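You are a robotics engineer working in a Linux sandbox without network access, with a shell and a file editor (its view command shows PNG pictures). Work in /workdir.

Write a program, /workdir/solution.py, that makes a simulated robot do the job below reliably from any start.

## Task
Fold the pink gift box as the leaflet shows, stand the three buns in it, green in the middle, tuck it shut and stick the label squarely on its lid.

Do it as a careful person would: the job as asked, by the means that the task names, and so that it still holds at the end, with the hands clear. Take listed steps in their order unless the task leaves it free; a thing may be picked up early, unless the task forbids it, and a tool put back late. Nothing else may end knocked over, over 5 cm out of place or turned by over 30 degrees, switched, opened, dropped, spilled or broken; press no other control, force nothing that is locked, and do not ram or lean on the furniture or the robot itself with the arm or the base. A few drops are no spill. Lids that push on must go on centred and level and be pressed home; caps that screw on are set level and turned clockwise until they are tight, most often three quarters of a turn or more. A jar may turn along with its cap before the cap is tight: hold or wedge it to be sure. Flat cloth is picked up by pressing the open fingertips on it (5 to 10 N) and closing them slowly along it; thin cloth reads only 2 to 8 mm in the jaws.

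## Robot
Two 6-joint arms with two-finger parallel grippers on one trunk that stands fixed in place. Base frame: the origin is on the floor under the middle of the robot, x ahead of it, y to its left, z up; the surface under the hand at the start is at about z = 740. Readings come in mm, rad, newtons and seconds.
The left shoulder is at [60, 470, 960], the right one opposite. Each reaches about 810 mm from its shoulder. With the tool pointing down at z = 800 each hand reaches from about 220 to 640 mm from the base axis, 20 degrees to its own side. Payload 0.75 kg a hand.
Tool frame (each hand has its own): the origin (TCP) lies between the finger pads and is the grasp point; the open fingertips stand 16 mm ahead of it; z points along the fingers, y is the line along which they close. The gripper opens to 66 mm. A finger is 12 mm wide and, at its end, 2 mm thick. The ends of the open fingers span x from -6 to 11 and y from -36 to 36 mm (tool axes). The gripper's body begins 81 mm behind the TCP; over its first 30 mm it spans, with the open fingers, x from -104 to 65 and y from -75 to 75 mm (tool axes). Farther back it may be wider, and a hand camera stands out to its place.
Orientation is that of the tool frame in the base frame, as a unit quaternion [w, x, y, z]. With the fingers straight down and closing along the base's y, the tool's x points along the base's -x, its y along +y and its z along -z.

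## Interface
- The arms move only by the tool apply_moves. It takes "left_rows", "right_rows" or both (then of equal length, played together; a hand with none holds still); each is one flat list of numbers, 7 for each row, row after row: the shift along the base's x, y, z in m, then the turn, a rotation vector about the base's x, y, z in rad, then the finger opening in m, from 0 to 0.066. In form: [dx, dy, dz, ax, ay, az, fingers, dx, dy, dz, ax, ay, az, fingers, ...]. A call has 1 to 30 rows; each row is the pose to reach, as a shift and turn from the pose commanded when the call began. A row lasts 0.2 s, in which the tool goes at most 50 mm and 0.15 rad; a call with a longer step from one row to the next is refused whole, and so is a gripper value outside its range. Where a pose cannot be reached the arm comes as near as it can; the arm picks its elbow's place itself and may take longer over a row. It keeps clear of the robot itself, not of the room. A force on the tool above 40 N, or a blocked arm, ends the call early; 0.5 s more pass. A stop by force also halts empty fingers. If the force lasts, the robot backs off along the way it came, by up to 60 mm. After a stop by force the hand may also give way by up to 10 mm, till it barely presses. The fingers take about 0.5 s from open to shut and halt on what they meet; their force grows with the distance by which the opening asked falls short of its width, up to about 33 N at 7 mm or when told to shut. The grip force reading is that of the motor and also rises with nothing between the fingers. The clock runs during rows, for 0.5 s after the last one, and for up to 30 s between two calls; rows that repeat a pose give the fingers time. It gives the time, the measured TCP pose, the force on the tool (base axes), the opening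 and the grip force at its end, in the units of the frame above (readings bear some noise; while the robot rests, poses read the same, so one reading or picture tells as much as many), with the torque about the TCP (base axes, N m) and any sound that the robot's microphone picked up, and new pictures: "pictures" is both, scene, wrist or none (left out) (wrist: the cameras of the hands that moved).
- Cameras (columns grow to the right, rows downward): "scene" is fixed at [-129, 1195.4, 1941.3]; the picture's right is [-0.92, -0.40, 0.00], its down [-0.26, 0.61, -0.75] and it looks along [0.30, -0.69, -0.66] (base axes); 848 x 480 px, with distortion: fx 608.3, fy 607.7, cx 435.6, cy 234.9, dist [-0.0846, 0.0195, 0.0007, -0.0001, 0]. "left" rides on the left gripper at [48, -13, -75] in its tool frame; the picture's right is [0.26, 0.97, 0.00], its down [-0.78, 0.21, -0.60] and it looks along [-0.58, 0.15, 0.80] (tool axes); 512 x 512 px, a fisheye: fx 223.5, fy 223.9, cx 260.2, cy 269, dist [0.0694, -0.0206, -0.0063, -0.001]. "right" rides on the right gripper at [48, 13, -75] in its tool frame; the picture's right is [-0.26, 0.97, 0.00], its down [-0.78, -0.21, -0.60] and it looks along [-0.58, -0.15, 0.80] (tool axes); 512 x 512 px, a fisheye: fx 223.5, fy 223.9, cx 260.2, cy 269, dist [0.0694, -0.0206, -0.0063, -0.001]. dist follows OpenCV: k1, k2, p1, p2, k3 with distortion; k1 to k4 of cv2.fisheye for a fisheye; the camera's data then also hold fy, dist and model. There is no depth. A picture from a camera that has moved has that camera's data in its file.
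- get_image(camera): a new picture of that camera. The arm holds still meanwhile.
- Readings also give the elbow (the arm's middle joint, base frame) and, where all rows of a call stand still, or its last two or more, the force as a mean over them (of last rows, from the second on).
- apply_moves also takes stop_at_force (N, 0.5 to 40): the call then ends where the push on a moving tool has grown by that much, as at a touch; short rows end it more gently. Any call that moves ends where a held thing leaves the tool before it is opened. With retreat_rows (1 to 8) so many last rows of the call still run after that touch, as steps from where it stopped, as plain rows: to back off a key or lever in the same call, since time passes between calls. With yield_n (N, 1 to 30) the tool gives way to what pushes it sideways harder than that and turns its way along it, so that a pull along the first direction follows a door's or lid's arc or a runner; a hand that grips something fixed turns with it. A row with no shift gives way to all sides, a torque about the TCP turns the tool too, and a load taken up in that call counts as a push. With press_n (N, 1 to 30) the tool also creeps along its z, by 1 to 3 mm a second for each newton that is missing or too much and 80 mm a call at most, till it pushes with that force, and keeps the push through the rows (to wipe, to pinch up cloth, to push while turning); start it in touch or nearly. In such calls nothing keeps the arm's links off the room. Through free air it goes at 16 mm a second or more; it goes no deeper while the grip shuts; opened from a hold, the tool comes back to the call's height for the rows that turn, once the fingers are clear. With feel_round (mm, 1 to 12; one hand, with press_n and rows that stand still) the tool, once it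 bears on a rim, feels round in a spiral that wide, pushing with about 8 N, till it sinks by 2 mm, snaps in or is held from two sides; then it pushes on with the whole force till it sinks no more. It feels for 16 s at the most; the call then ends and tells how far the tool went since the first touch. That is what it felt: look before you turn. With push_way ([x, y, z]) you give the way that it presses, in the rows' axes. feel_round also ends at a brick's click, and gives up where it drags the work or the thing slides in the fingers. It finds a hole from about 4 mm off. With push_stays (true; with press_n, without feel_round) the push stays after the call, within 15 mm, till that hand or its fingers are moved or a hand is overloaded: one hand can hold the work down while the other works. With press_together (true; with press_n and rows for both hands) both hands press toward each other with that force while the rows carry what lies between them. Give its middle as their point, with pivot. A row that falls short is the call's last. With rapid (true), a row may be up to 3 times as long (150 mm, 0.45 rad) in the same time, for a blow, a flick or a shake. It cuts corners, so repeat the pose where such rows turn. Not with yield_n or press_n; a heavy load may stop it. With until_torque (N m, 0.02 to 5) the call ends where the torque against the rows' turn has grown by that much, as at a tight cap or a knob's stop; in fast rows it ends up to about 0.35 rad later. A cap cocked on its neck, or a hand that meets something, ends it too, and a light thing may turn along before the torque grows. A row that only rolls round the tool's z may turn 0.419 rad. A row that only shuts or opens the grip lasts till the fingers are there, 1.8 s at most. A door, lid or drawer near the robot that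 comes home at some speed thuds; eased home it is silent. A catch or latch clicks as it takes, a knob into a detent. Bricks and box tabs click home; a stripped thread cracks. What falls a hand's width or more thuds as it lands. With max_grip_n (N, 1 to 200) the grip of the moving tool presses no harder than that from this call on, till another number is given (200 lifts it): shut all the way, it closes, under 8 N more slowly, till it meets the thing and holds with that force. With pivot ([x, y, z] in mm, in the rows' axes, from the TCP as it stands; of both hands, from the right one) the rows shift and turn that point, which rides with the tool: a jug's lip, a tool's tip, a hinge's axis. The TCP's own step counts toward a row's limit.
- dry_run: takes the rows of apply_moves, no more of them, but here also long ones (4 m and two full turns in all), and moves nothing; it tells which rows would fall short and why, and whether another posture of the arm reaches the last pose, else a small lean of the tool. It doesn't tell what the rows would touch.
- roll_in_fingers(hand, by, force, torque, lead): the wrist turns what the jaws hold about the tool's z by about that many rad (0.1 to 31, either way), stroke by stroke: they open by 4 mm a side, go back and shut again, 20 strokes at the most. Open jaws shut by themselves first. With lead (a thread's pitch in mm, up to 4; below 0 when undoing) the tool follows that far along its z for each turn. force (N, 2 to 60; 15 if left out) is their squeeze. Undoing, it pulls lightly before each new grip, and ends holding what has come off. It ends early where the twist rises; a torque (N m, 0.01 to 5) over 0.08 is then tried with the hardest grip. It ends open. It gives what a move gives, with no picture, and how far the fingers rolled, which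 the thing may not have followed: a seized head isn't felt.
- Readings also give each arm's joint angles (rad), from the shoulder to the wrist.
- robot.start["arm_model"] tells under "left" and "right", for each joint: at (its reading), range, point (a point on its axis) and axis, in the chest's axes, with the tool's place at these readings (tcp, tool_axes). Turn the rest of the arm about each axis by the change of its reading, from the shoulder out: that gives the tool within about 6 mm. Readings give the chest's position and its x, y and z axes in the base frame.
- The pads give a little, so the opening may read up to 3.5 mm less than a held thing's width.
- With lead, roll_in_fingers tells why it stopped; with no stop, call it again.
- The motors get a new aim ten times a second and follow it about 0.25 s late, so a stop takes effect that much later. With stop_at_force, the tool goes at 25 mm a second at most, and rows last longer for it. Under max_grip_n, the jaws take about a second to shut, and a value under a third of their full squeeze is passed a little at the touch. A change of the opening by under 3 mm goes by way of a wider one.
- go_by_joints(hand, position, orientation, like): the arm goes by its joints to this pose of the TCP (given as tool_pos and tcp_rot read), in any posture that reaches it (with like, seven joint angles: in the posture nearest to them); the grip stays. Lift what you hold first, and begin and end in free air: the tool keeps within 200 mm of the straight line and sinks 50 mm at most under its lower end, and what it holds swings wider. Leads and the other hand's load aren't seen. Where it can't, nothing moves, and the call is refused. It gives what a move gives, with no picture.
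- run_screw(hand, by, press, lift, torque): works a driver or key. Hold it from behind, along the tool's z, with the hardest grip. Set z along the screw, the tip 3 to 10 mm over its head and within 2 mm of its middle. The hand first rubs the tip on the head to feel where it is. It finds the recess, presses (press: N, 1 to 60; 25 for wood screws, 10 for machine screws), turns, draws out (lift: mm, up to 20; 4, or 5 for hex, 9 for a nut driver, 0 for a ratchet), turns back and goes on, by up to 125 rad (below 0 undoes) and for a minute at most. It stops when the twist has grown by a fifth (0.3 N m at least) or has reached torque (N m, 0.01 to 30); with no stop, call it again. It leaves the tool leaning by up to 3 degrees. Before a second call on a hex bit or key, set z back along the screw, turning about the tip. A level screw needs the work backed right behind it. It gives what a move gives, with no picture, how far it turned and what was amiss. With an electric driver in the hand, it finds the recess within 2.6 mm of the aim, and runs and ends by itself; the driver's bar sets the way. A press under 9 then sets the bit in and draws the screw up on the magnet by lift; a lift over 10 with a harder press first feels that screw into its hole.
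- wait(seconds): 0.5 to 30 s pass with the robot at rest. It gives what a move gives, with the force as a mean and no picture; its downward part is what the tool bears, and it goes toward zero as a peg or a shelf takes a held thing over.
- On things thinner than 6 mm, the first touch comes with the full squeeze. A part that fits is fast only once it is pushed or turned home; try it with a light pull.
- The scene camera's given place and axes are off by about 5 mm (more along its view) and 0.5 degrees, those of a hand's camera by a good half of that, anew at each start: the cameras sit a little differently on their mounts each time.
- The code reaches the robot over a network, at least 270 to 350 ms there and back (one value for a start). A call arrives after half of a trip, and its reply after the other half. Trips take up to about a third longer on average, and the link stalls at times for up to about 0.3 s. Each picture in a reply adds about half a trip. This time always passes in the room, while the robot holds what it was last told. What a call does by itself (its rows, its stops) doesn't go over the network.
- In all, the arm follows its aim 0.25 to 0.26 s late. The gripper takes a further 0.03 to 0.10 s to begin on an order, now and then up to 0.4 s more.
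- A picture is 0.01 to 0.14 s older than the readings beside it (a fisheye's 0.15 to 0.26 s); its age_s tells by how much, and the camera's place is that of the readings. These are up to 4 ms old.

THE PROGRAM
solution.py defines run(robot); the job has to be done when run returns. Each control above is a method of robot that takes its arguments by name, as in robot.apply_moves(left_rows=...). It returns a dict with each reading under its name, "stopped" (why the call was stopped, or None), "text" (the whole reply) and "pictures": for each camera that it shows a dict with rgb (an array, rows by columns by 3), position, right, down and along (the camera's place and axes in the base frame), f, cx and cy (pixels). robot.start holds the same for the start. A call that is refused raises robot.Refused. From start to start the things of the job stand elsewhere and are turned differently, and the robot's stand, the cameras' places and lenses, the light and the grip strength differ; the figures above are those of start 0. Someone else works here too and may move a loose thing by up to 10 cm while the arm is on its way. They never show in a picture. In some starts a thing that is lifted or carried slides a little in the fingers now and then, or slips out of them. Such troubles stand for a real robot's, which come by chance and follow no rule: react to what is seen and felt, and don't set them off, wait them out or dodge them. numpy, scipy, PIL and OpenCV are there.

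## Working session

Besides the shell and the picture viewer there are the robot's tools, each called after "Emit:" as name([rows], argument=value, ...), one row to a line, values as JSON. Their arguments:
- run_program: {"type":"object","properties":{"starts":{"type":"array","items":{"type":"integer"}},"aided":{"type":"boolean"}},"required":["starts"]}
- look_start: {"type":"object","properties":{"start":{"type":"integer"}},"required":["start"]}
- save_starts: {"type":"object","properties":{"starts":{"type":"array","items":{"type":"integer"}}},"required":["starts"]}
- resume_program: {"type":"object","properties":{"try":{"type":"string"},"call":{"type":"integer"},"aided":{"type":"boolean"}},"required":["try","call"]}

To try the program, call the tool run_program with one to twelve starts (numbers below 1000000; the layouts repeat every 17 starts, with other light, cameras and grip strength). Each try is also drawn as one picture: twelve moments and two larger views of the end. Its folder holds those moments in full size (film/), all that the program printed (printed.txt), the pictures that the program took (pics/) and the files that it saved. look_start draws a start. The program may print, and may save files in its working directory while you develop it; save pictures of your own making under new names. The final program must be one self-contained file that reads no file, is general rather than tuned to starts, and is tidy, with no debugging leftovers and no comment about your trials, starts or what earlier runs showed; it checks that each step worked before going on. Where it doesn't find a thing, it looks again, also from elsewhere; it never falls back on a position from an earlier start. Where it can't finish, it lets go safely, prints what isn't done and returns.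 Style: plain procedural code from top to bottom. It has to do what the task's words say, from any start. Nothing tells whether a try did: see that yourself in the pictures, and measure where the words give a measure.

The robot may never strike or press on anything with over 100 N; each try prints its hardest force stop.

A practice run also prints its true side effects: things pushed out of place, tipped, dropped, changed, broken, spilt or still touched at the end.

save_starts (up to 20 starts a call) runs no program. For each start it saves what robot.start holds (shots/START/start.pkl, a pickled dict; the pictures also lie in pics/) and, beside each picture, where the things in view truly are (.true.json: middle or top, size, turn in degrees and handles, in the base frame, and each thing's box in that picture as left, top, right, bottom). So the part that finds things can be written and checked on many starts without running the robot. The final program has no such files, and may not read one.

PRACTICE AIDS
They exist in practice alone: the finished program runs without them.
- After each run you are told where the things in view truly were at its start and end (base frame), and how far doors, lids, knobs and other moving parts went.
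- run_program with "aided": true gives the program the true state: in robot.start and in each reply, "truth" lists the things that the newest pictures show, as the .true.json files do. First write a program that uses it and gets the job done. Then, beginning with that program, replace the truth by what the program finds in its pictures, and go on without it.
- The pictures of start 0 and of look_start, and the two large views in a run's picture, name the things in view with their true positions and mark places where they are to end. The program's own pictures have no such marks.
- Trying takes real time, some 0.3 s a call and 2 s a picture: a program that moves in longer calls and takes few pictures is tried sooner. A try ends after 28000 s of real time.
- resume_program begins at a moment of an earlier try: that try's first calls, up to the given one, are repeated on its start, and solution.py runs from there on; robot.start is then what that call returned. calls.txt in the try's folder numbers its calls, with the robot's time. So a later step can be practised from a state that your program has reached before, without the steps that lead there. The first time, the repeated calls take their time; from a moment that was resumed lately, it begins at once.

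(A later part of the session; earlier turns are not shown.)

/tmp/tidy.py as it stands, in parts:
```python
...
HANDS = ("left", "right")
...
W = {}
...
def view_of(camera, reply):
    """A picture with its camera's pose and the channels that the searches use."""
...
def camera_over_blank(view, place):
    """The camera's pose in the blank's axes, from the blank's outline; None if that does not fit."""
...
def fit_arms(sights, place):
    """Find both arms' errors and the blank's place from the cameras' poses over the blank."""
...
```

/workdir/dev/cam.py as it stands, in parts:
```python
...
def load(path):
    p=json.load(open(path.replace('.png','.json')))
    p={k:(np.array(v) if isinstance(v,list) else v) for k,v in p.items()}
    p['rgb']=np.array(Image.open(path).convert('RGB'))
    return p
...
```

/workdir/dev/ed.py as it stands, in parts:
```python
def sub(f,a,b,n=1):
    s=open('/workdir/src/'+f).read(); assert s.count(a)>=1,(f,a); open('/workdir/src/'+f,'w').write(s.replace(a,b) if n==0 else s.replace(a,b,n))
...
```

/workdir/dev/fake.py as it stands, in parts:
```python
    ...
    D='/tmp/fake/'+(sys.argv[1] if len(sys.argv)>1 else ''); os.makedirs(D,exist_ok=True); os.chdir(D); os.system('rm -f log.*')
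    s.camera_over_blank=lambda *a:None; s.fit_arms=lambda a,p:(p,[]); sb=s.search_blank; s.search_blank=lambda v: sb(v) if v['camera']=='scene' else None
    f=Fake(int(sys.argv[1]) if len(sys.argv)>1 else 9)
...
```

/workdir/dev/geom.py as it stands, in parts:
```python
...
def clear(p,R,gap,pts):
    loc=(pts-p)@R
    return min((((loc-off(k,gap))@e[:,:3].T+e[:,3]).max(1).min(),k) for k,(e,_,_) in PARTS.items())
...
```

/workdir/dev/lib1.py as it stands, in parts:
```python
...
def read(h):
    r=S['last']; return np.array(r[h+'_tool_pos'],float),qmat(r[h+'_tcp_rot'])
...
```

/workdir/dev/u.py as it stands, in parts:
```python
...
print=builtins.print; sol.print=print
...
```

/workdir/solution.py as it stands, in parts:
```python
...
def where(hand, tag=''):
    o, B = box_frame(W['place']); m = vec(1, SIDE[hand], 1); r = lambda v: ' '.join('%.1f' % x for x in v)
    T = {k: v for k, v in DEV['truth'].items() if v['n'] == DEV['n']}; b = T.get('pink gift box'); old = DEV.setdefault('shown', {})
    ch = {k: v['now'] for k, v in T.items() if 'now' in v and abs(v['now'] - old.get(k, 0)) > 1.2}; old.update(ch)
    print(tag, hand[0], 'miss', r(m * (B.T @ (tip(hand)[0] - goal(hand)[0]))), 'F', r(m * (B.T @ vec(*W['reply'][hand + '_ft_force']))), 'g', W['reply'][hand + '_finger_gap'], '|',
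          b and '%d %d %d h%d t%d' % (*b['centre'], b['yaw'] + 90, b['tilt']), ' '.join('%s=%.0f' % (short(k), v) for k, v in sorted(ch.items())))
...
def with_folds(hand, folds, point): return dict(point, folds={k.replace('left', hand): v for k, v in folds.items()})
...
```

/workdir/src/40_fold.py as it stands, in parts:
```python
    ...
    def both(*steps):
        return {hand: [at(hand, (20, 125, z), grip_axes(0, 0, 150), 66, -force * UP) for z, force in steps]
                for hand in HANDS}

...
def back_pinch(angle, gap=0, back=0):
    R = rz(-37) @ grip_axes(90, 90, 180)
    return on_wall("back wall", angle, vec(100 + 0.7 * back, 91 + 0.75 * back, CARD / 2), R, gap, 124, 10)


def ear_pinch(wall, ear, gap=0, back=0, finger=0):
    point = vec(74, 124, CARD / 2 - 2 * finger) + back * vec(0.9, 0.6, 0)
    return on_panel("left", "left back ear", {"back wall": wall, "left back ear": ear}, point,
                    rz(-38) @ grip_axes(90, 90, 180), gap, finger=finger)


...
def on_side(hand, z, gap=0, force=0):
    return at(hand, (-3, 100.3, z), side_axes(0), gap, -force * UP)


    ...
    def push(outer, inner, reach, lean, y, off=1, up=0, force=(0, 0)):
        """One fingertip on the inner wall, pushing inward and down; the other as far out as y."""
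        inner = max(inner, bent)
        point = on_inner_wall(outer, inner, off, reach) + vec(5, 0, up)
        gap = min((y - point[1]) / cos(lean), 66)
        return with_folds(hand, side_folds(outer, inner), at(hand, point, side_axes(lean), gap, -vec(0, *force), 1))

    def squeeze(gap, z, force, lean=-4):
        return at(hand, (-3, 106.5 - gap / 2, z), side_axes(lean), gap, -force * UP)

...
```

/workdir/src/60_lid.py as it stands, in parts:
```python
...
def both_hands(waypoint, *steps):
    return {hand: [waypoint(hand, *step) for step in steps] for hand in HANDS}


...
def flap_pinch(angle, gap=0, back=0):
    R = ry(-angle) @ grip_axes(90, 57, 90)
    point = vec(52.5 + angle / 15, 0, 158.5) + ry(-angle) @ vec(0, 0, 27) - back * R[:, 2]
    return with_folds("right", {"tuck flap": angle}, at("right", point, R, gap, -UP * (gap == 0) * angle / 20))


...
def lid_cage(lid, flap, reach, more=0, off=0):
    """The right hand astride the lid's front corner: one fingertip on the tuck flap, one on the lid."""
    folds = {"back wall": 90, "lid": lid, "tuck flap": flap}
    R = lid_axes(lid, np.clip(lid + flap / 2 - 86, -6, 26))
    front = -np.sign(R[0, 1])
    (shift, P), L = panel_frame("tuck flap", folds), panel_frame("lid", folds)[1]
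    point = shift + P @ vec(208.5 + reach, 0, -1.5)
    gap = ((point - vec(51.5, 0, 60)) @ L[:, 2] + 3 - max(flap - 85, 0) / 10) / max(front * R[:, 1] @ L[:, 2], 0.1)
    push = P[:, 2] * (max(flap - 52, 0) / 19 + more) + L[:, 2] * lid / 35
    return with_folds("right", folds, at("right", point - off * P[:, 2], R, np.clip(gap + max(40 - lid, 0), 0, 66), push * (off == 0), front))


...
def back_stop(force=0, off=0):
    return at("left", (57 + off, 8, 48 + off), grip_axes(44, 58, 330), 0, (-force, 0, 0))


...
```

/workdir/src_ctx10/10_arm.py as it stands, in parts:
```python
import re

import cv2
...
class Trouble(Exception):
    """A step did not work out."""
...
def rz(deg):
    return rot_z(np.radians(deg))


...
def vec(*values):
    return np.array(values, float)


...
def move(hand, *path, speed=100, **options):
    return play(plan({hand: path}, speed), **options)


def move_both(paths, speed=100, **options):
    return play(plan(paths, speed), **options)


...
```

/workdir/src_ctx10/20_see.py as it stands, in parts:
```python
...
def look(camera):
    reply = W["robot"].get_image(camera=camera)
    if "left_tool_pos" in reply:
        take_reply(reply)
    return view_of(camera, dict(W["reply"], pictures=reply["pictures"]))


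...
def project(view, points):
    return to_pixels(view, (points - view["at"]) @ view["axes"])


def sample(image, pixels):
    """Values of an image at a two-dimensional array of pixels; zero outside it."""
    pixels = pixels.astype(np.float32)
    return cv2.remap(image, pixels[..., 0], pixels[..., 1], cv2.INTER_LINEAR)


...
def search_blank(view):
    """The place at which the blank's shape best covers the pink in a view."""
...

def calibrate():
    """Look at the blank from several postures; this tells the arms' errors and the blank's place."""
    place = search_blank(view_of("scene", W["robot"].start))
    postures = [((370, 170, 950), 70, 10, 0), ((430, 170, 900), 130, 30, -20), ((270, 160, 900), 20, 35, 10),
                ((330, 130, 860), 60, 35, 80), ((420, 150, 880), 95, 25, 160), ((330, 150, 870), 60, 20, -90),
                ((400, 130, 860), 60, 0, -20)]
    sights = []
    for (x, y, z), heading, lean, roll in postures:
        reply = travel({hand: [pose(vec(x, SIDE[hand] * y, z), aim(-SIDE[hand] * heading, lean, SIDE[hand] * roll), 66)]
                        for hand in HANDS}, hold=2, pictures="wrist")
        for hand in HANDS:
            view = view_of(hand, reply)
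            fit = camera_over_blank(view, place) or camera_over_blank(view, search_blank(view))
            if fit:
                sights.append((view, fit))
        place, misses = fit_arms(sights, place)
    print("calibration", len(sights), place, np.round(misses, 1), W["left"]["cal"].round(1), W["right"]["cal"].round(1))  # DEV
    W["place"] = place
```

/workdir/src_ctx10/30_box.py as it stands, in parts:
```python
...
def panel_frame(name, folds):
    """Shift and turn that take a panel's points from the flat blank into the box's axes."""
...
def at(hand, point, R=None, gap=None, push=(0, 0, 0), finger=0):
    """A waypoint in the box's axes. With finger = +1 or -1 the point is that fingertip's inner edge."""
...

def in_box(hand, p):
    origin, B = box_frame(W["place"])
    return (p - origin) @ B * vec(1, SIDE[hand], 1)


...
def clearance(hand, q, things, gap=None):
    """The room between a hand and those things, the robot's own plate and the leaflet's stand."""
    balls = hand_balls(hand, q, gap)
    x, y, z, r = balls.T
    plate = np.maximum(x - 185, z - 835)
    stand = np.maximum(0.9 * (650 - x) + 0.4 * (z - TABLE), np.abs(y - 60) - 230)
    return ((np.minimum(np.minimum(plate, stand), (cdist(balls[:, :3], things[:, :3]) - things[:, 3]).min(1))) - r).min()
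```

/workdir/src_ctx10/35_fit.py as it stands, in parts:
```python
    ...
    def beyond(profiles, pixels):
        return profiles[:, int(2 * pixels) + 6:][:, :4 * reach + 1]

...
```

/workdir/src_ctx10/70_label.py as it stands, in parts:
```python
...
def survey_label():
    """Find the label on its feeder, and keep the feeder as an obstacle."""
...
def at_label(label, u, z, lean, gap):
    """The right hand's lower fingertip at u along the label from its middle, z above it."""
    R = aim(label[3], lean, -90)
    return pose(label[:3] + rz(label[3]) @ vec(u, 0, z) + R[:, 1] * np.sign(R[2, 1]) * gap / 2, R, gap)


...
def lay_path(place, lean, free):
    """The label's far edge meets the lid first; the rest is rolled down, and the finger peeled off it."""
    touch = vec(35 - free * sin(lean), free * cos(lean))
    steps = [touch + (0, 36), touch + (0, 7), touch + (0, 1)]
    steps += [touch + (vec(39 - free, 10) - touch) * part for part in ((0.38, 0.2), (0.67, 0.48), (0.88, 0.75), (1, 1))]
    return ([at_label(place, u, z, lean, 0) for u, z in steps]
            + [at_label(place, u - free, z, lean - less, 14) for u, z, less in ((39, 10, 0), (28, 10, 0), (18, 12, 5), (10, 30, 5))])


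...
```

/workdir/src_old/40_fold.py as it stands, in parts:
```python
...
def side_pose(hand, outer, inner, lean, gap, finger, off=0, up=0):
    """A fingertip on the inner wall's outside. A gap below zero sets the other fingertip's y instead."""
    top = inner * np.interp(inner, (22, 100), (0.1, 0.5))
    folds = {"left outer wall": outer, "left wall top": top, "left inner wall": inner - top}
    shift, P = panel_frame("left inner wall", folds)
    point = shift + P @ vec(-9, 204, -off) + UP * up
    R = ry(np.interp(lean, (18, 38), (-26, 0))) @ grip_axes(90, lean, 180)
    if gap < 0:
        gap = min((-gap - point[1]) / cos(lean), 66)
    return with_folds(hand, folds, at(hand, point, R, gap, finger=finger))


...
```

```bash
cd /workdir/dev && cat > cs.py <<'E'
from u import *
import glob
for d in sorted(glob.glob('/workdir/runs/077*')+glob.glob('/workdir/runs/074*')):
    L={}
    with open(d+'/log.pkl','rb') as f:
        for _ in range(12): x=pickle.load(f); L[x['n']]=x
    W.clear(); W.update(L[12]['W']); W.update(L[12]['arms'],reply=L[12]); place=L[12]['place']
    sights=[]
    for n,x in L.items():
        if x['call']=='apply_moves' and x.get('pictures'):
            for h in HANDS:
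                v=view_of(h,x); f=camera_over_blank(v,place)
                if f: sights.append((v,f))
    p,m=fit_arms(sights,place)
    print(d[-2:],[sum(v['camera']==h for v,_ in sights) for h in HANDS],np.median(m).round(1),m.max().round(1),end=' | ')
E
python3 cs.py; cd ..; sed -n 1,195p src/35_fit.py
```

```text
34 [7, 7] 1.1 4.6 | 35 [7, 7] 1.2 2.0 | 36 [7, 7] 1.4 2.5 | 37 [7, 7] 1.1 1.9 | 38 [7, 7] 1.6 3.0 | 39 [7, 7] 1.1 2.8 | 40 [7, 7] 1.1 1.8 | 41 [7, 7] 1.2 2.0 | 42 [7, 7] 1.2 1.8 | 43 [7, 7] 1.5 2.3 | 44 [7, 7] 1.1 1.9 | 45 [7, 7] 1.0 2.0 | 46 [7, 7] 1.2 2.0 | 47 [7, 7] 1.2 2.9 | 48 [7, 7] 1.1 2.9 | 49 [7, 7] 1.4 1.8 | 50 [7, 7] 1.3 1.7 | 51 [7, 7] 1.0 1.9 | 52 [7, 7] 1.4 2.4 | 53 [7, 7] 1.4 3.5 | 54 [7, 7] 1.1 2.4 | 55 [7, 7] 1.5 3.0 | 56 [7, 7] 1.1 1.8 | 62 [7, 7] 1.1 3.6 | 

# ---------------------------------------------------------------- seeing the box at any stage of folding
# A state is the box's place (x, y, heading) followed by the angles of all hinges.

NAMES = list(PANELS)
PARENT = [0] + [NAMES.index(PANELS[name][0]) for name in NAMES[1:]]
HINGE_POINT = np.array([PANELS[name][1] for name in NAMES])
HINGE_AXIS = np.array([UP] + [np.cross(PANELS[name][2], UP) for name in NAMES[1:]])


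def map_panels():
    """Which panels each hinge carries, and which square millimetres of the blank each panel covers."""
    carries, covers = np.eye(len(NAMES), dtype=bool), np.zeros((len(NAMES), 540, 540), np.uint8)
    for k, name in enumerate(NAMES):
        carries[:, k] |= carries[:, PARENT[k]]
        cv2.fillPoly(covers[k], [np.round((PANELS[name][3][:, ::-1] + 270) * 16).astype(np.int32)], 1, shift=4)
    return carries, covers > 0


def list_edges():
    """Points round each panel, the way out from them, their panels, and which of them lie on a cut."""
    points, outs, owners = [], [], []
    for k, name in enumerate(NAMES):
        outline = PANELS[name][3]
        sense = np.sign(cv2.contourArea(outline.astype(np.float32), True))
        for a, b in zip(outline, np.roll(outline, -1, 0)):
            count, way = max(int(norm(b - a) / 5), 1), unit(b - a)
            for t in (np.arange(count) + 0.5) / count:
                points.append((*(a + (b - a) * t), 0))
                outs.append((sense * way[1], -sense * way[0], 0))
                owners.append(k)
    points, outs, owners = np.array(points), np.array(outs), np.array(owners)
    x, y = np.round(points + outs + 270).astype(int).T[:2]
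    joined = np.eye(len(NAMES), dtype=bool)[PARENT] & ~np.eye(len(NAMES), dtype=bool)
    return points, outs, owners, ~(COVERS[:, x, y] & (joined | joined.T)[:, owners]).any(0)


CARRIES, COVERS = map_panels()
EDGE_POINT, EDGE_OUT, EDGE_PANEL, EDGE_CUT = list_edges()
EDGE_ALONG = np.cross(EDGE_OUT, UP)
EDGE_ENDS = np.flatnonzero(np.diff(EDGE_PANEL)) + 1


def panel_poses(state):
    """Shifts and turns that take each panel from the flat blank into the base frame."""
    shifts, turns = ([part] for part in box_frame(state[:3]))
    for k in range(1, len(NAMES)):
        turns.append(turns[PARENT[k]] @ turn(HINGE_AXIS[k] * np.radians(state[k + 2])))
        shifts.append(shifts[PARENT[k]] + (turns[PARENT[k]] - turns[k]) @ HINGE_POINT[k])
    return np.array(shifts), np.array(turns)


def face_points(view, shifts, turns):
    """The edge points on the side of the card that the camera sees; the camera in each panel's axes."""
    eyes = np.einsum("kij,ki->kj", turns, view["at"] - shifts)
    face = CARD * (eyes[:, 2:] > CARD / 2) * UP
    return shifts[EDGE_PANEL] + np.einsum("nij,nj->ni", turns[EDGE_PANEL], EDGE_POINT + face[EDGE_PANEL]), eyes - face


def seen_edges(view, state):
    """The edge points that should show in a view."""
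    shifts, turns = panel_poses(state)
    points, eyes = face_points(view, shifts, turns)
    along, out = (np.einsum("nij,nj->ni", turns[EDGE_PANEL], way) for way in (EDGE_ALONG, EDGE_OUT))
    far, ray = norm(points - view["at"]), unit(points - view["at"])
    aside = unit(np.cross(ray, along))
    aside *= np.sign((aside * out).sum(1))[:, None]
    beside = unit(ray + aside * (1 / far + 0.004)[:, None]) @ turns
    depth = -eyes[:, 2:] / (beside[..., 2] + 1e-9)
    cell = np.clip(eyes[:, None, :2] + depth[..., None] * beside[..., :2] + 270.5, 0, 539).astype(int)
    panels = np.arange(len(NAMES))[:, None]
    hit = COVERS[panels, cell[..., 0], cell[..., 1]] & (depth > 0) & (panels != EDGE_PANEL)
    behind = np.where(hit, depth, np.inf).min(0) - far
    pixels = project(view, points)
    k = np.flatnonzero((behind > np.where(EDGE_CUT, 4, 9)) & (sample(view["clear"], pixels[None])[0] > 0.9))
    facing = np.abs((ray * turns[EDGE_PANEL, :, 2]).sum(1))[k]
    run = project(view, points[k] + along[k]) - pixels[k]
    across = unit(np.c_[run[:, 1], -run[:, 0]])
    gain = ((project(view, points[k] + aside[k]) - pixels[k]) * across).sum(1)
    levers = np.cross(np.einsum("kij,kj->ki", turns, HINGE_AXIS)[:, None],
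                      points[k] - (shifts + np.einsum("kij,kj->ki", turns, HINGE_POINT))[:, None])
    slopes = np.c_[aside[k, :2], np.radians((levers * aside[k]).sum(2) * CARRIES[:, EDGE_PANEL[k]]).T]
    return dict(pixels=pixels[k], across=across * np.sign(gain)[:, None], slopes=slopes * np.abs(gain)[:, None],
                length=np.minimum(5 * norm(run), 9) * np.clip(facing / 0.15, 0.4, 1), outline=np.isinf(behind[k]),
                band=-CARD * np.abs(gain) * (EDGE_CUT * (out * ray).sum(1))[k])


def add_card_channels(view):
    """Evidence of pink card per pixel, where the robot does not hide it, and colours to find edges in."""
    red, green, blue = cv2.split(view["smooth"])
    level = np.percentile(np.maximum(red, green), 85)
    pink, bright = np.clip((view["pink"] - 0.035) / 0.015, -1, 1), np.maximum(red, green) / level
    card = pink * np.clip(np.where(pink > 0, np.maximum(12 * (red - green) / level - 0.7, 5 * bright - 3), 5 * bright - 2.5), 0, 1)
    card[view["pink"] < -0.07] = -1
    card[blue > 1.15 * red + 10] = 0
    hidden = cv2.morphologyEx(((np.abs(card) < 0.3) & (green < 0.42 * level)).astype(np.uint8), cv2.MORPH_OPEN, np.ones((7, 7)))
    view.update(card=card.astype(np.float32), clear=1 - cv2.dilate(hidden, np.ones((3, 3))).astype(np.float32),
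                coarse=cv2.resize(card, None, fx=0.5, fy=0.5, interpolation=cv2.INTER_AREA),
                tones=cv2.merge([(red - green) * 1.5 / level, (red + green) * 0.4 / level]).astype(np.float32))
    return view


def find_edges(view, edges, reach):
    """How far out from where they should be the card's edges show (pixels), and how clearly."""
    steps = np.arange(-reach - 3, reach + 9.1, 0.5)
    lines = edges["pixels"][:, None] + edges["across"][:, None] * steps[:, None]
    if not len(lines):
        return np.zeros(0), np.zeros(0)
    card, tones, pink, clear = (sample(view[key], lines) for key in ("card", "tones", "pink", "clear"))

    def beyond(profiles, pixels):
        return profiles[:, int(2 * pixels) + 6:][:, :4 * reach + 1]

    allowed = (beyond(card, -2.5) > 0.3) & (beyond(clear, 3) > 0.5)
    allowed &= np.where(edges["outline"][:, None], np.maximum(beyond(card, 3), beyond(card, 9)) < 0.3, beyond(pink, 3) > -0.07)
    allowed &= (edges["band"] < 3.5)[:, None] | (beyond(pink, 2) > -0.07)
    change = norm(beyond(tones, -1) - beyond(tones, 1))
    k, height = peak(change / (1 + 0.7 * (beyond(steps[None], 0) / reach) ** 2), allowed)
    return k / 2 - reach, height


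def cover_score(view, state):
    """How many more pixels of card than of other things the box covers in a state."""
    pixels = np.round(project(view, face_points(view, *panel_poses(state))[0]) * 8 - 4).astype(np.int32)
    mask = np.zeros(view["coarse"].shape, np.uint8)
    for loop in np.split(pixels, EDGE_ENDS):
        cv2.fillPoly(mask, [loop], 1, shift=4)
    return 4 * cv2.mean(view["coarse"], mask)[0] * cv2.countNonZero(mask)


def state_score(views, state, reach=3):
    score = 0
    for view in views:
        edges = seen_edges(view, state)
        height = find_edges(view, edges, reach)[1]
        score += np.clip(height / 0.05 - 1, -0.7, 1) @ edges["length"] + 0.15 * cover_score(view, state)
    return score


def refine_state(views, state, spread, reaches):
    """Draw a state onto the edges in the views. Also: its uncertainty, and the share of edges that fit."""
    prior = state
    for reach in reaches:
        edges = [seen_edges(view, state) for view in views]
        off, height = np.hstack([find_edges(view, seen, reach) for view, seen in zip(views, edges)])
        slopes, length = (np.concatenate([seen[key] for seen in edges]) for key in ("slopes", "length"))
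        step = np.zeros(len(state))
        for scale in (reach, reach / 2, reach / 3, reach / 4):
            weight = (height > 0.05) * length / 60 / (1 + ((off - slopes @ step) / scale) ** 2) ** 2 * 3 / reach
            information = slopes.T @ (slopes * weight[:, None]) + np.diag(spread ** -2.0)
            step = np.linalg.solve(information, slopes.T @ (weight * off) + (prior - state) / spread ** 2)
        state = state + step
    fits = (height > 0.05) & (np.abs(off - slopes @ step) < 2)
    return state, np.sqrt(np.diag(np.linalg.inv(information))), length[fits].sum() / (length.sum() + 60)


def scan_hinge(views, state, name):
    angles = np.arange(0, 93 if name.endswith(("lid", "outer wall")) else 113, 4)
    tries = np.tile(state, (len(angles), 1))
    tries[:, NAMES.index(name) + 2] = angles
    return max([state, *tries], key=lambda x: state_score(views, x, 4))


def climb_place(views, state, step):
    """Shift and turn the box for as long as it then covers the card in the views better."""
    moves = np.vstack([np.zeros(len(state)), np.eye(len(state))[:3], -np.eye(len(state))[:3]])
    moves[:, 2] /= 2
    while step > 1.5:
        best = np.argmax([sum(cover_score(view, x) for view in views) for x in state + step * moves])
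        state, step = state + step * moves[best], step if best else step / 2
    return state


def search_place(views, state):
    """The place, up to 140 mm and 45 degrees from a state's, at which the box best covers the card in view."""
    shifts = range(-140, 141, 35)
    tries = [state + np.r_[x, y, heading, 0 * state[3:]] for x in shifts for y in shifts for heading in (-45, -22, 0, 22, 45)]
    tries.sort(key=lambda x: -sum(cover_score(view, x) for view in views))
    return [climb_place(views, x, 16) for x in tries[:4]]


def fit_box(views, state, starts):
    """The state that explains the views best. Hinges in doubt may stand anywhere."""
    spread = vec(25, 25, 12, *[15 if name in W["doubts"] else 0.3 if name in W["fixed"] else 1 + min(abs(angle) / 10, 2)
                               for name, angle in zip(NAMES[1:], state[3:])])
    fits = []
    for start in starts:
        fits.append(refine_state(views, np.where(spread > 5, start, state), spread, (9, 6, 4, 3, 3)))
    for _ in range(min(len(W["doubts"]), 2)):
        for start in (starts[0], max(fits, key=lambda fit: state_score(views, fit[0]))[0]):
            for name in sorted(W["doubts"], key=NAMES.index):
                start = scan_hinge(views, start, name)
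            fits.append(refine_state(views, np.where(spread > 5, start, state), spread, (7, 5, 4, 3, 3)))
    return max(fits, key=lambda fit: state_score(views, fit[0]))
```

```bash
cd /workdir && cat dev/build.py; grep -n 'for W\[' src/[1-7]*.py; awk 'length>120 && !/# DEV/ {print FILENAME":"FNR": "$0}' src/[1-7]*.py | sed 's/src\///' | grep -v with_folds; awk 'length>120 {print FNR": "$0}' /tmp/tidy.py | grep "return at("
```

```text
"""Builds the tidy program from src/ into the given path."""
import ast, glob, re, sys
s = ''.join(open(f).read() for f in sorted(glob.glob('/workdir/src/[1-7]*.py')))
s = ''.join(l for l in s.splitlines(True) if not l.rstrip().endswith('# DEV'))
while True:
    c = next((n for n in ast.walk(ast.parse(s)) if isinstance(n, ast.Call) and getattr(n.func, 'id', '') == 'with_folds'), None)
    if not c: break
    s = s.replace(ast.get_source_segment(s, c), ast.get_source_segment(s, c.args[2]))
s = re.sub(r'\n{4,}', '\n\n\n', s).rstrip() + '\n'
open(sys.argv[1], 'w').write(s)
tree = ast.parse(s)
import builtins
loads = {n.id for n in ast.walk(tree) if isinstance(n, ast.Name) and isinstance(n.ctx, ast.Load)}
defs = {n.id for n in ast.walk(tree) if isinstance(n, ast.Name) and isinstance(n.ctx, ast.Store)} | {n.name for n in ast.walk(tree) if isinstance(n, (ast.FunctionDef, ast.ClassDef, ast.ExceptHandler))} | {n.arg for n in ast.walk(tree) if isinstance(n, ast.arg)} | {a.asname or a.name for n in ast.walk(tree) if isinstance(n, (ast.Import, ast.ImportFrom)) for a in n.names}
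print(len(s.splitlines()), 'lines; undefined', loads - defs - set(dir(builtins)), 'unused', defs - loads - {None, '_', 'run'}, 'long', sum(len(l) > 125 for l in s.splitlines()))
src/40_fold.py:76:    for W["place"] in np.linspace(W["place"], place, 5)[1:]:
src/40_fold.py:372:    path = [on_side(hand, 33) for W["place"] in np.linspace(W["place"], place, 5)]
src/60_lid.py:150:    paths = [both_hands(on_flank, (0, 3)) for W["place"] in np.linspace(W["place"], place, 5)]
src/75_run.py:9:    for W["place"] in [vec(372, y, 0) for y in range(45, 96, 5)]:
30_box.py:116:     return ((np.minimum(np.minimum(plate, stand), (cdist(balls[:, :3], things[:, :3]) - things[:, 3]).min(1))) - r).min()
35_fit.py:94:     card = pink * np.clip(np.where(pink > 0, np.maximum(12 * (red - green) / level - 0.7, 5 * bright - 3), 5 * bright - 2.5), 0, 1)
35_fit.py:97:     hidden = cv2.morphologyEx(((np.abs(card) < 0.3) & (green < 0.42 * level)).astype(np.uint8), cv2.MORPH_OPEN, np.ones((7, 7)))
35_fit.py:116:     allowed &= np.where(edges["outline"][:, None], np.maximum(beyond(card, 3), beyond(card, 9)) < 0.3, beyond(pink, 3) > -0.07)
35_fit.py:178:     tries = [state + np.r_[x, y, heading, 0 * state[3:]] for x in shifts for y in shifts for heading in (-45, -22, 0, 22, 45)]
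37_spots.py:26:     scores = cv2.filter2D(mask, -1, np.float32(inside / inside.sum() - round_it / round_it.sum()), borderType=cv2.BORDER_CONSTANT)
37_spots.py:65:         inner, outer = sample(white, project(view, middle + np.array([points - width * outs, points + width * outs]) @ flat))
40_fold.py:99:     """A pinch on a long wall. Beyond the angle `most` the hand turns no further, to stay off the table, and bears down."""
40_fold.py:199:     move("left", ear_pinch(80, -4), ear_pinch(62, 0), ear_pinch(62, 0, 50), ear_pinch(54, 0, 50, 20), back_pinch(52, 50, 88))
40_fold.py:269:     shift, P = panel_frame("left inner wall", {"left outer wall": outer, "left wall top": top, "left inner wall": inner - top})
40_fold.py:326:         path = [push(outer, bent, 22, 26, 300, 18, 50), push(outer, bent, 20, 26, 300, 14), push(outer, bent, 18, 29, 300, 4),
40_fold.py:331:         path += [push(a, bent + 8, 13, 22, 110 + 62 * cos(a), force=(a / 32, a / 22)) for a in np.linspace(outer, 90, 6)]
40_fold.py:332:     path += [push(89, 98, 14, 16, 109, force=(0.8, 4)), squeeze(24, 50, 4.5, 6), squeeze(24, 38, 4, 0), squeeze(24, 21, 3)]
40_fold.py:359:     path = [at(hand, (-3, 99.5, z), side_axes(0), 0, (0, -force / 7, -force)) for z, force in ((90, 0), (68, 0), (64, 0), (62, 10))]
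50_buns.py:44:                 best = max(best, (min(clearance("left", q, things), 15) + 50 * min(room, 0.3) - abs(heading) / 60, heading))
50_buns.py:110:     path = [at_bun(p, heading, z, 30) for p, z in ((beside, CARRY), (outside, 73), (inside, 73), (low, up), (end, up), (end, 0))]
60_lid.py:67:     move("right", *[flap_pinch(a) for a in np.linspace(peak, 54, 6)], flap_pinch(54, 1), flap_pinch(54, 30), flap_pinch(54, 30),
60_lid.py:111:     down = [lid_cage(*start, 0, off) for off in (20, 6)] + [lid_cage(*step) for step in np.linspace(start, half_shut, 8)]
60_lid.py:129:     move_both({"right": [on_lid(a, lean, gap, 3) for a, lean in ((71, 16), (76, 5), (82, -3))], "left": [back_stop()]}, speed=40)
70_label.py:17:             W["things"]["feeder"] = np.array([np.r_[middle + rz(heading) @ vec(47.5 + u, v, z), 12] for z in (-11, -33, -55)
70_label.py:91:             + [at_label(place, u - free, z, lean - less, 14) for u, z, less in ((39, 10, 0), (28, 10, 0), (18, 12, 5), (10, 30, 5))])
```

```bash
cd /workdir && sed -n 67,97p src/40_fold.py; sed -n 266,271p src/40_fold.py; sed -n 24,27p src/37_spots.py; sed -n 64,66p src/37_spots.py
```

```text
def slide(place):
    """Drag the blank toward a place with both hands on its flat side panels."""
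    def both(*steps):
        return {hand: [at(hand, (20, 125, z), grip_axes(0, 0, 150), 66, -force * UP) for z, force in steps]
                for hand in HANDS}

    arrive(both((60, 0)))
    move_both(both((10, 0), (3, 0), (2.5, 6)))
    paths = both((2.5, 6))
    for W["place"] in np.linspace(W["place"], place, 5)[1:]:
        for hand, (point,) in both((2.5, 6)).items():
            paths[hand].append(dict(point, push=point["push"] + 2.4 * unit(point["p"] - paths[hand][-1]["p"])))
    for path in paths.values():
        path += [dict(path[-1], push=path[-1]["push"] * part) for part in (1, 1, 0.8, 0.6, 0.4, 0.2, 0, 0)]
    move_both(paths, speed=50)
    move_both(both((5, 0), (70, 0)))


def place_blank(place, far, turned):
    for _ in range(5):
        if not is_off(place, far, turned):
            return
        slide(place + 0.15 * (place - W["place"]))
        locate("left")
    if is_off(place, 2 * far, 2 * turned):
        raise Trouble("the blank does not slide into place")


# ---------------------------------------------------------------- the front and back walls
# A crease springs back by about 40 %, so each is bent far beyond square and held there for a while.

def on_inner_wall(outer, inner, off=0, reach=36):
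    """A point on the inner wall's outside, with the outer wall and the double crease above it at these angles."""
    top = inner * np.interp(inner, (22, 100), (0.1, 0.5))
    shift, P = panel_frame("left inner wall", {"left outer wall": outer, "left wall top": top, "left inner wall": inner - top})
    return shift + P @ vec(-9, 168 + reach, -off)

    far = norm(plane_grid(np.zeros(3), np.eye(3), reach, reach, step)) / radius
    inside, round_it = far < 0.95, (far > 1.25) & (far < 1.5)
    scores = cv2.filter2D(mask, -1, np.float32(inside / inside.sum() - round_it / round_it.sum()), borderType=cv2.BORDER_CONSTANT)
    spots = []
        flat = (axes @ rz(turned))[:, :2].T
        inner, outer = sample(white, project(view, middle + np.array([points - width * outs, points + width * outs]) @ flat))
        return np.mean(np.clip(inner - outer, -0.2, 0.9))
```

```bash
cd /workdir && cp -r src src_ctx11a && cat > /tmp/p.py <<'E'
import sys; sys.path.insert(0,'/workdir/dev')
from ed import *
sub('10_arm.py','import re\n','''"""Fold the gift box, stand the three buns in it, tuck it shut and stick the label on its lid.

The flat blank first serves as a target to measure the errors of both arms. From then on the box is
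followed as a set of hinged panels, which is fitted to the pictures of the hand cameras after each fold.
Lengths are in mm, forces in N, and angles in degrees except those of the joints.
"""
import re
''')
sub('20_see.py','''    place = search_blank(view_of("scene", W["robot"].start))
    postures = [((370, 170, 950), 70, 10, 0), ((430, 170, 900), 130, 30, -20), ((270, 160, 900), 20, 35, 10),
                ((330, 130, 860), 60, 35, 80), ((420, 150, 880), 95, 25, 160), ((330, 150, 870), 60, 20, -90),
                ((400, 130, 860), 60, 0, -20)]
    sights = []
    for (x, y, z), heading, lean, roll in postures:
''','''    place = search_blank(look("scene") if W["attempt"] else view_of("scene", W["robot"].start))
    stations = [((370, 170, 950), 70, 10, 0), ((430, 170, 900), 130, 30, -20), ((270, 160, 900), 20, 35, 10),
                ((330, 130, 860), 60, 35, 80), ((420, 150, 880), 95, 25, 160), ((330, 150, 870), 60, 20, -90),
                ((400, 130, 860), 60, 0, -20)]
    sights = []
    for (x, y, z), heading, lean, roll in stations:
''')
sub('20_see.py','''        place, misses = fit_arms(sights, place)
    W["place"] = place
''','''        place, misses = fit_arms(sights, place)
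    agreed = [view["camera"] for (view, _), miss in zip(sights, misses) if miss < 7]
    if min(agreed.count(hand) for hand in HANDS) < 5:
        for hand in HANDS:
            W[hand]["cal"] = np.zeros(18)
        raise Trouble("the views of the blank do not agree")
    W["place"] = place
''')
sub('30_box.py','''    return ((np.minimum(np.minimum(plate, stand), (cdist(balls[:, :3], things[:, :3]) - things[:, 3]).min(1))) - r).min()
''','''    nearest = (cdist(balls[:, :3], things[:, :3]) - things[:, 3]).min(1)
    return (np.min([plate, stand, nearest], 0) - r).min()
''')
sub('30_box.py','''def in_box(hand, p):''','''def riding(place, waypoints):
    """Note that the box goes to a place; gives what `waypoints` makes of each of five places on its way."""
    made = []
    for step in np.linspace(W["place"], place, 5):
        W["place"] = step
        made.append(waypoints())
    return made


def in_box(hand, p):''')
sub('40_fold.py','''    paths = both((2.5, 6))
    for W["place"] in np.linspace(W["place"], place, 5)[1:]:
        for hand, (point,) in both((2.5, 6)).items():
''','''    paths, *steps = riding(place, lambda: both((2.5, 6)))
    for step in steps:
        for hand, (point,) in step.items():
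''')
sub('40_fold.py','''    path = [on_side(hand, 33) for W["place"] in np.linspace(W["place"], place, 5)]
    move(hand, *path, speed=70, hold=1)
''','''    move(hand, *riding(place, lambda: on_side(hand, 33)), speed=70, hold=1)
''')
sub('60_lid.py','''    paths = [both_hands(on_flank, (0, 3)) for W["place"] in np.linspace(W["place"], place, 5)]
    move_both({hand: [path[hand][0] for path in paths] for hand in HANDS}''','''    steps = riding(place, lambda: both_hands(on_flank, (0, 3)))
    move_both({hand: [step[hand][0] for step in steps] for hand in HANDS}''')
sub('75_run.py','''    calibrate()
    survey_label()
    place = W["place"]
    for W["place"] in [vec(372, y, 0) for y in range(45, 96, 5)]:
''','''    """Find the blank and the label, and a place for the blank where the right hand has room beside the feeder."""
    calibrate()
    survey_label()
    place = W["place"]
    for y in range(45, 96, 5):
        W["place"] = vec(372, y, 0)
''')
sub('35_fit.py','''    card = pink * np.clip(np.where(pink > 0, np.maximum(12 * (red - green) / level - 0.7, 5 * bright - 3), 5 * bright - 2.5), 0, 1)
''','''    sure = np.where(pink > 0, np.maximum(12 * (red - green) / level - 0.7, 5 * bright - 3), 5 * bright - 2.5)
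    card = pink * np.clip(sure, 0, 1)
''')
sub('35_fit.py','''    hidden = cv2.morphologyEx(((np.abs(card) < 0.3) & (green < 0.42 * level)).astype(np.uint8), cv2.MORPH_OPEN, np.ones((7, 7)))
''','''    dark = (np.abs(card) < 0.3) & (green < 0.42 * level)
    hidden = cv2.morphologyEx(dark.astype(np.uint8), cv2.MORPH_OPEN, np.ones((7, 7)))
''')
sub('35_fit.py','''    allowed &= np.where(edges["outline"][:, None], np.maximum(beyond(card, 3), beyond(card, 9)) < 0.3, beyond(pink, 3) > -0.07)
''','''    card_ends = np.maximum(beyond(card, 3), beyond(card, 9)) < 0.3
    allowed &= np.where(edges["outline"][:, None], card_ends, beyond(pink, 3) > -0.07)
''')
sub('35_fit.py','0 * state[3:]] for x in shifts','0 * state[3:]]\n             for x in shifts')
sub('37_spots.py','''    scores = cv2.filter2D(mask, -1, np.float32(inside / inside.sum() - round_it / round_it.sum()), borderType''','''    kernel = np.float32(inside / inside.sum() - round_it / round_it.sum())
    scores = cv2.filter2D(mask, -1, kernel, borderType''')
sub('37_spots.py','''        inner, outer = sample(white, project(view, middle + np.array([points - width * outs, points + width * outs]) @ flat))
''','''        rims = np.array([points - width * outs, points + width * outs])
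        inner, outer = sample(white, project(view, middle + rims @ flat))
''')
sub('40_fold.py','Beyond the angle `most` the hand turns no further, to stay off the table, and bears down.','Beyond the angle `most` the hand stops turning, to stay off the table, and bears down.')
sub('40_fold.py','ear_pinch(54, 0, 50, 20), back_pinch(52, 50, 88))','ear_pinch(54, 0, 50, 20),\n         back_pinch(52, 50, 88))')
sub('40_fold.py','''    shift, P = panel_frame("left inner wall", {"left outer wall": outer, "left wall top": top, "left inner wall": inner - top})
''','''    folds = {"left outer wall": outer, "left wall top": top, "left inner wall": inner - top}
    shift, P = panel_frame("left inner wall", folds)
''')
sub('40_fold.py','''push(outer, bent, 20, 26, 300, 14), push(outer, bent, 18, 29, 300, 4),
                push((outer + 82) / 2, bent, 16, 28, 300, 2), push(82, 40, 14, 26, 140),
                push(90, 56, 13, 23, 124, force=(2.8, 2.5)), push(90''','''push(outer, bent, 20, 26, 300, 14),
                push(outer, bent, 18, 29, 300, 4), push((outer + 82) / 2, bent, 16, 28, 300, 2),
                push(82, 40, 14, 26, 140), push(90, 56, 13, 23, 124, force=(2.8, 2.5)),
                push(90''')
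sub('40_fold.py','force=(a / 32, a / 22)) for a in','force=(a / 32, a / 22))\n                 for a in')
sub('40_fold.py','force=(0.8, 4)), squeeze(24, 50','force=(0.8, 4)),\n             squeeze(24, 50')
sub('40_fold.py','(0, -force / 7, -force)) for z, force in','(0, -force / 7, -force))\n            for z, force in')
sub('50_buns.py','''                best = max(best, (min(clearance("left", q, things), 15) + 50 * min(room, 0.3) - abs(heading) / 60, heading))
''','''                score = min(clearance("left", q, things), 15) + 50 * min(room, 0.3) - abs(heading) / 60
                best = max(best, (score, heading))
''')
sub('50_buns.py','heading, z, 30) for p, z in ((beside','heading, z, 30)\n            for p, z in ((beside')
sub('60_lid.py',''', flap_pinch(54, 1), flap_pinch(54, 30), flap_pinch(54, 30),
         flap_pinch(54, 30, 60))''',''',
         flap_pinch(54, 1), flap_pinch(54, 30), flap_pinch(54, 30), flap_pinch(54, 30, 60))''')
sub('60_lid.py','for off in (20, 6)] + [lid_cage','for off in (20, 6)]\n    down += [lid_cage')
sub('60_lid.py','(82, -3))], "left": [back_stop()]}','(82, -3))],\n               "left": [back_stop()]}')
sub('60_lid.py','''    return with_folds("right", folds, at("right", point - off * P[:, 2], R, np.clip(gap + max(40 - lid, 0), 0, 66), push''','''    gap = np.clip(gap + max(40 - lid, 0), 0, 66)
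    return with_folds("right", folds, at("right", point - off * P[:, 2], R, gap, push''')
sub('70_label.py','''            W["things"]["feeder"] = np.array([np.r_[middle + rz(heading) @ vec(47.5 + u, v, z), 12] for z in (-11, -33, -55)
                                              for u in range(-50, 51, 20) for v in range(-50, 51, 20)])
''','''            spread = range(-50, 51, 20)
            W["things"]["feeder"] = np.array([np.r_[middle + rz(heading) @ vec(47.5 + u, v, z), 12]
                                              for u in spread for v in spread for z in (-11, -33, -55)])
''')
sub('70_label.py','''    return ([at_label(place, u, z, lean, 0) for u, z in steps]
            + [at_label(place, u - free, z, lean - less, 14) for u, z, less in ((39, 10, 0), (28, 10, 0), (18, 12, 5), (10, 30, 5))])
''','''    peel = ((39, 10, 0), (28, 10, 0), (18, 12, 5), (10, 30, 5))
    return ([at_label(place, u, z, lean, 0) for u, z in steps]
            + [at_label(place, u - free, z, lean - less, 14) for u, z, less in peel])
''')
E
python3 /tmp/p.py; ./b.sh all.py; ./f.sh 4 11; python3 dev/build.py /workdir/solution.py; awk 'length>120' solution.py | cut -c1-130; sed -n '/def both(\*steps)/,/^def place_blank/p' solution.py | head -12
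```

```text
4: fake ok 299 calls 900 s [326.  [9] side y [372.  45.   0.]; [272] label 52 
11: fake ok 297 calls 894 s [326.  [9] side y [372.  90.   0.]; [270] label 22 
2140 lines; undefined set() unused set() long 12
    return ((np.minimum(np.minimum(plate, stand), (cdist(balls[:, :3], things[:, :3]) - things[:, 3]).min(1))) - r).min()
    card = pink * np.clip(np.where(pink > 0, np.maximum(12 * (red - green) / level - 0.7, 5 * bright - 3), 5 * bright - 2.5), 0, 1
    hidden = cv2.morphologyEx(((np.abs(card) < 0.3) & (green < 0.42 * level)).astype(np.uint8), cv2.MORPH_OPEN, np.ones((7, 7)))
    allowed &= np.where(edges["outline"][:, None], np.maximum(beyond(card, 3), beyond(card, 9)) < 0.3, beyond(pink, 3) > -0.07)
    tries = [state + np.r_[x, y, heading, 0 * state[3:]] for x in shifts for y in shifts for heading in (-45, -22, 0, 22, 45)]
    scores = cv2.filter2D(mask, -1, np.float32(inside / inside.sum() - round_it / round_it.sum()), borderType=cv2.BORDER_CONSTANT)
        inner, outer = sample(white, project(view, middle + np.array([points - width * outs, points + width * outs]) @ flat))
    """A pinch on a long wall. Beyond the angle `most` the hand turns no further, to stay off the table, and bears down."""
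    move("left", ear_pinch(80, -4), ear_pinch(62, 0), ear_pinch(62, 0, 50), ear_pinch(54, 0, 50, 20), back_pinch(52, 50, 88))
    shift, P = panel_frame("left inner wall", {"left outer wall": outer, "left wall top": top, "left inner wall": inner - top})
        path = [push(outer, bent, 22, 26, 300, 18, 50), push(outer, bent, 20, 26, 300, 14), push(outer, bent, 18, 29, 300, 4),
        path += [push(a, bent + 8, 13, 22, 110 + 62 * cos(a), force=(a / 32, a / 22)) for a in np.linspace(outer, 90, 6)]
    path += [push(89, 98, 14, 16, 109, force=(0.8, 4)), squeeze(24, 50, 4.5, 6), squeeze(24, 38, 4, 0), squeeze(24, 21, 3)]
    path = [at(hand, (-3, 99.5, z), side_axes(0), 0, (0, -force / 7, -force)) for z, force in ((90, 0), (68, 0), (64, 0), (62, 10)
                best = max(best, (min(clearance("left", q, things), 15) + 50 * min(room, 0.3) - abs(heading) / 60, heading))
    path = [at_bun(p, heading, z, 30) for p, z in ((beside, CARRY), (outside, 73), (inside, 73), (low, up), (end, up), (end, 0))]
    move("right", *[flap_pinch(a) for a in np.linspace(peak, 54, 6)], flap_pinch(54, 1), flap_pinch(54, 30), flap_pinch(54, 30),
    down = [lid_cage(*start, 0, off) for off in (20, 6)] + [lid_cage(*step) for step in np.linspace(start, half_shut, 8)]
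    move_both({"right": [on_lid(a, lean, gap, 3) for a, lean in ((71, 16), (76, 5), (82, -3))], "left": [back_stop()]}, speed=40)
            W["things"]["feeder"] = np.array([np.r_[middle + rz(heading) @ vec(47.5 + u, v, z), 12] for z in (-11, -33, -55)
            + [at_label(place, u - free, z, lean - less, 14) for u, z, less in ((39, 10, 0), (28, 10, 0), (18, 12, 5), (10, 30, 5)
    def both(*steps):
        return {hand: [at(hand, (20, 125, z), grip_axes(0, 0, 150), 66, -force * UP) for z, force in steps]
                for hand in HANDS}

    arrive(both((60, 0)))
    move_both(both((10, 0), (3, 0), (2.5, 6)))
    paths = both((2.5, 6))
    for W["place"] in np.linspace(W["place"], place, 5)[1:]:
        for hand, (point,) in both((2.5, 6)).items():
            paths[hand].append(dict(point, push=point["push"] + 2.4 * unit(point["p"] - paths[hand][-1]["p"])))
    for path in paths.values():
        path += [dict(path[-1], push=path[-1]["push"] * part) for part in (1, 1, 0.8, 0.6, 0.4, 0.2, 0, 0)]Traceback (most recent call last):
  File "/tmp/p.py", line 24, in <module>
    sub('20_see.py','''        place, misses = fit_arms(sights, place)
    ~~~^^^^^^^^^^^^^^^^^^^^^^^^^^^^^^^^^^^^^^^^^^^^^^^^^^^^^^^^^^^^^^^
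        W["place"] = place
        ^^^^^^^^^^^^^^^^^^
    ...<6 lines>...
        W["place"] = place
        ^^^^^^^^^^^^^^^^^^
    ''')
    ^^^^
  File "/workdir/dev/ed.py", line 2, in sub
    s=open('/workdir/src/'+f).read(); assert s.count(a)>=1,(f,a); open('/workdir/src/'+f,'w').write(s.replace(a,b) if n==0 else s.replace(a,b,n))
                                             ^^^^^^^^^^^^^
AssertionError: ('20_see.py', '        place, misses = fit_arms(sights, place)\n    W["place"] = place\n')
```

```bash
cd /workdir && tail -4 src/20_see.py | cut -c1-120; cp src_ctx11a/*.py src/; python3 - <<'E'
s=open('/tmp/p.py').read()
s=s.replace("""sub('20_see.py','''        place, misses = fit_arms(sights, place)
    W["place"] = place
''','''        place, misses = fit_arms(sights, place)
""","""sub('20_see.py','''    W["place"] = place
''','''""")
open('/tmp/p.py','w').write(s)
E
python3 /tmp/p.py; sed -i "s/s.camera_over_blank=lambda \*a:None; s.fit_arms=lambda a,p:(p,\[\])/s.camera_over_blank=lambda *a:1; s.fit_arms=lambda a,p:(p,[0]*len(a))/" dev/fake.py; ./b.sh all.py; ./f.sh 4 11; python3 dev/build.py /workdir/solution.py; awk 'length>120' solution.py | cut -c1-130; tail -9 src/20_see.py | cut -c1-110
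```

```text
                sights.append((view, fit))
        place, misses = fit_arms(sights, place)
    print("calibration", len(sights), place, np.round(misses, 1), W["left"]["cal"].round(1), W["right"]["cal"].round(1))
    W["place"] = place
4: fake ok 299 calls 900 s [326.  [9] side y [372.  45.   0.]; [272] label 52 
11: fake ok 297 calls 894 s [326.  [9] side y [372.  90.   0.]; [270] label 22 
2175 lines; undefined set() unused set() long 0
                sights.append((view, fit))
        place, misses = fit_arms(sights, place)
    print("calibration", len(sights), place, np.round(misses, 1), W["left"]["cal"].round(1), W["right"]["cal"]
    agreed = [view["camera"] for (view, _), miss in zip(sights, misses) if miss < 7]
    if min(agreed.count(hand) for hand in HANDS) < 5:
        for hand in HANDS:
            W[hand]["cal"] = np.zeros(18)
        raise Trouble("the views of the blank do not agree")
    W["place"] = place
```

```bash
cd /workdir && grep -c "print(" solution.py; grep -n "DEV\|truth\|open(\|pickle" solution.py; cp solution.py tidy_v1.py
```

```text
4
```

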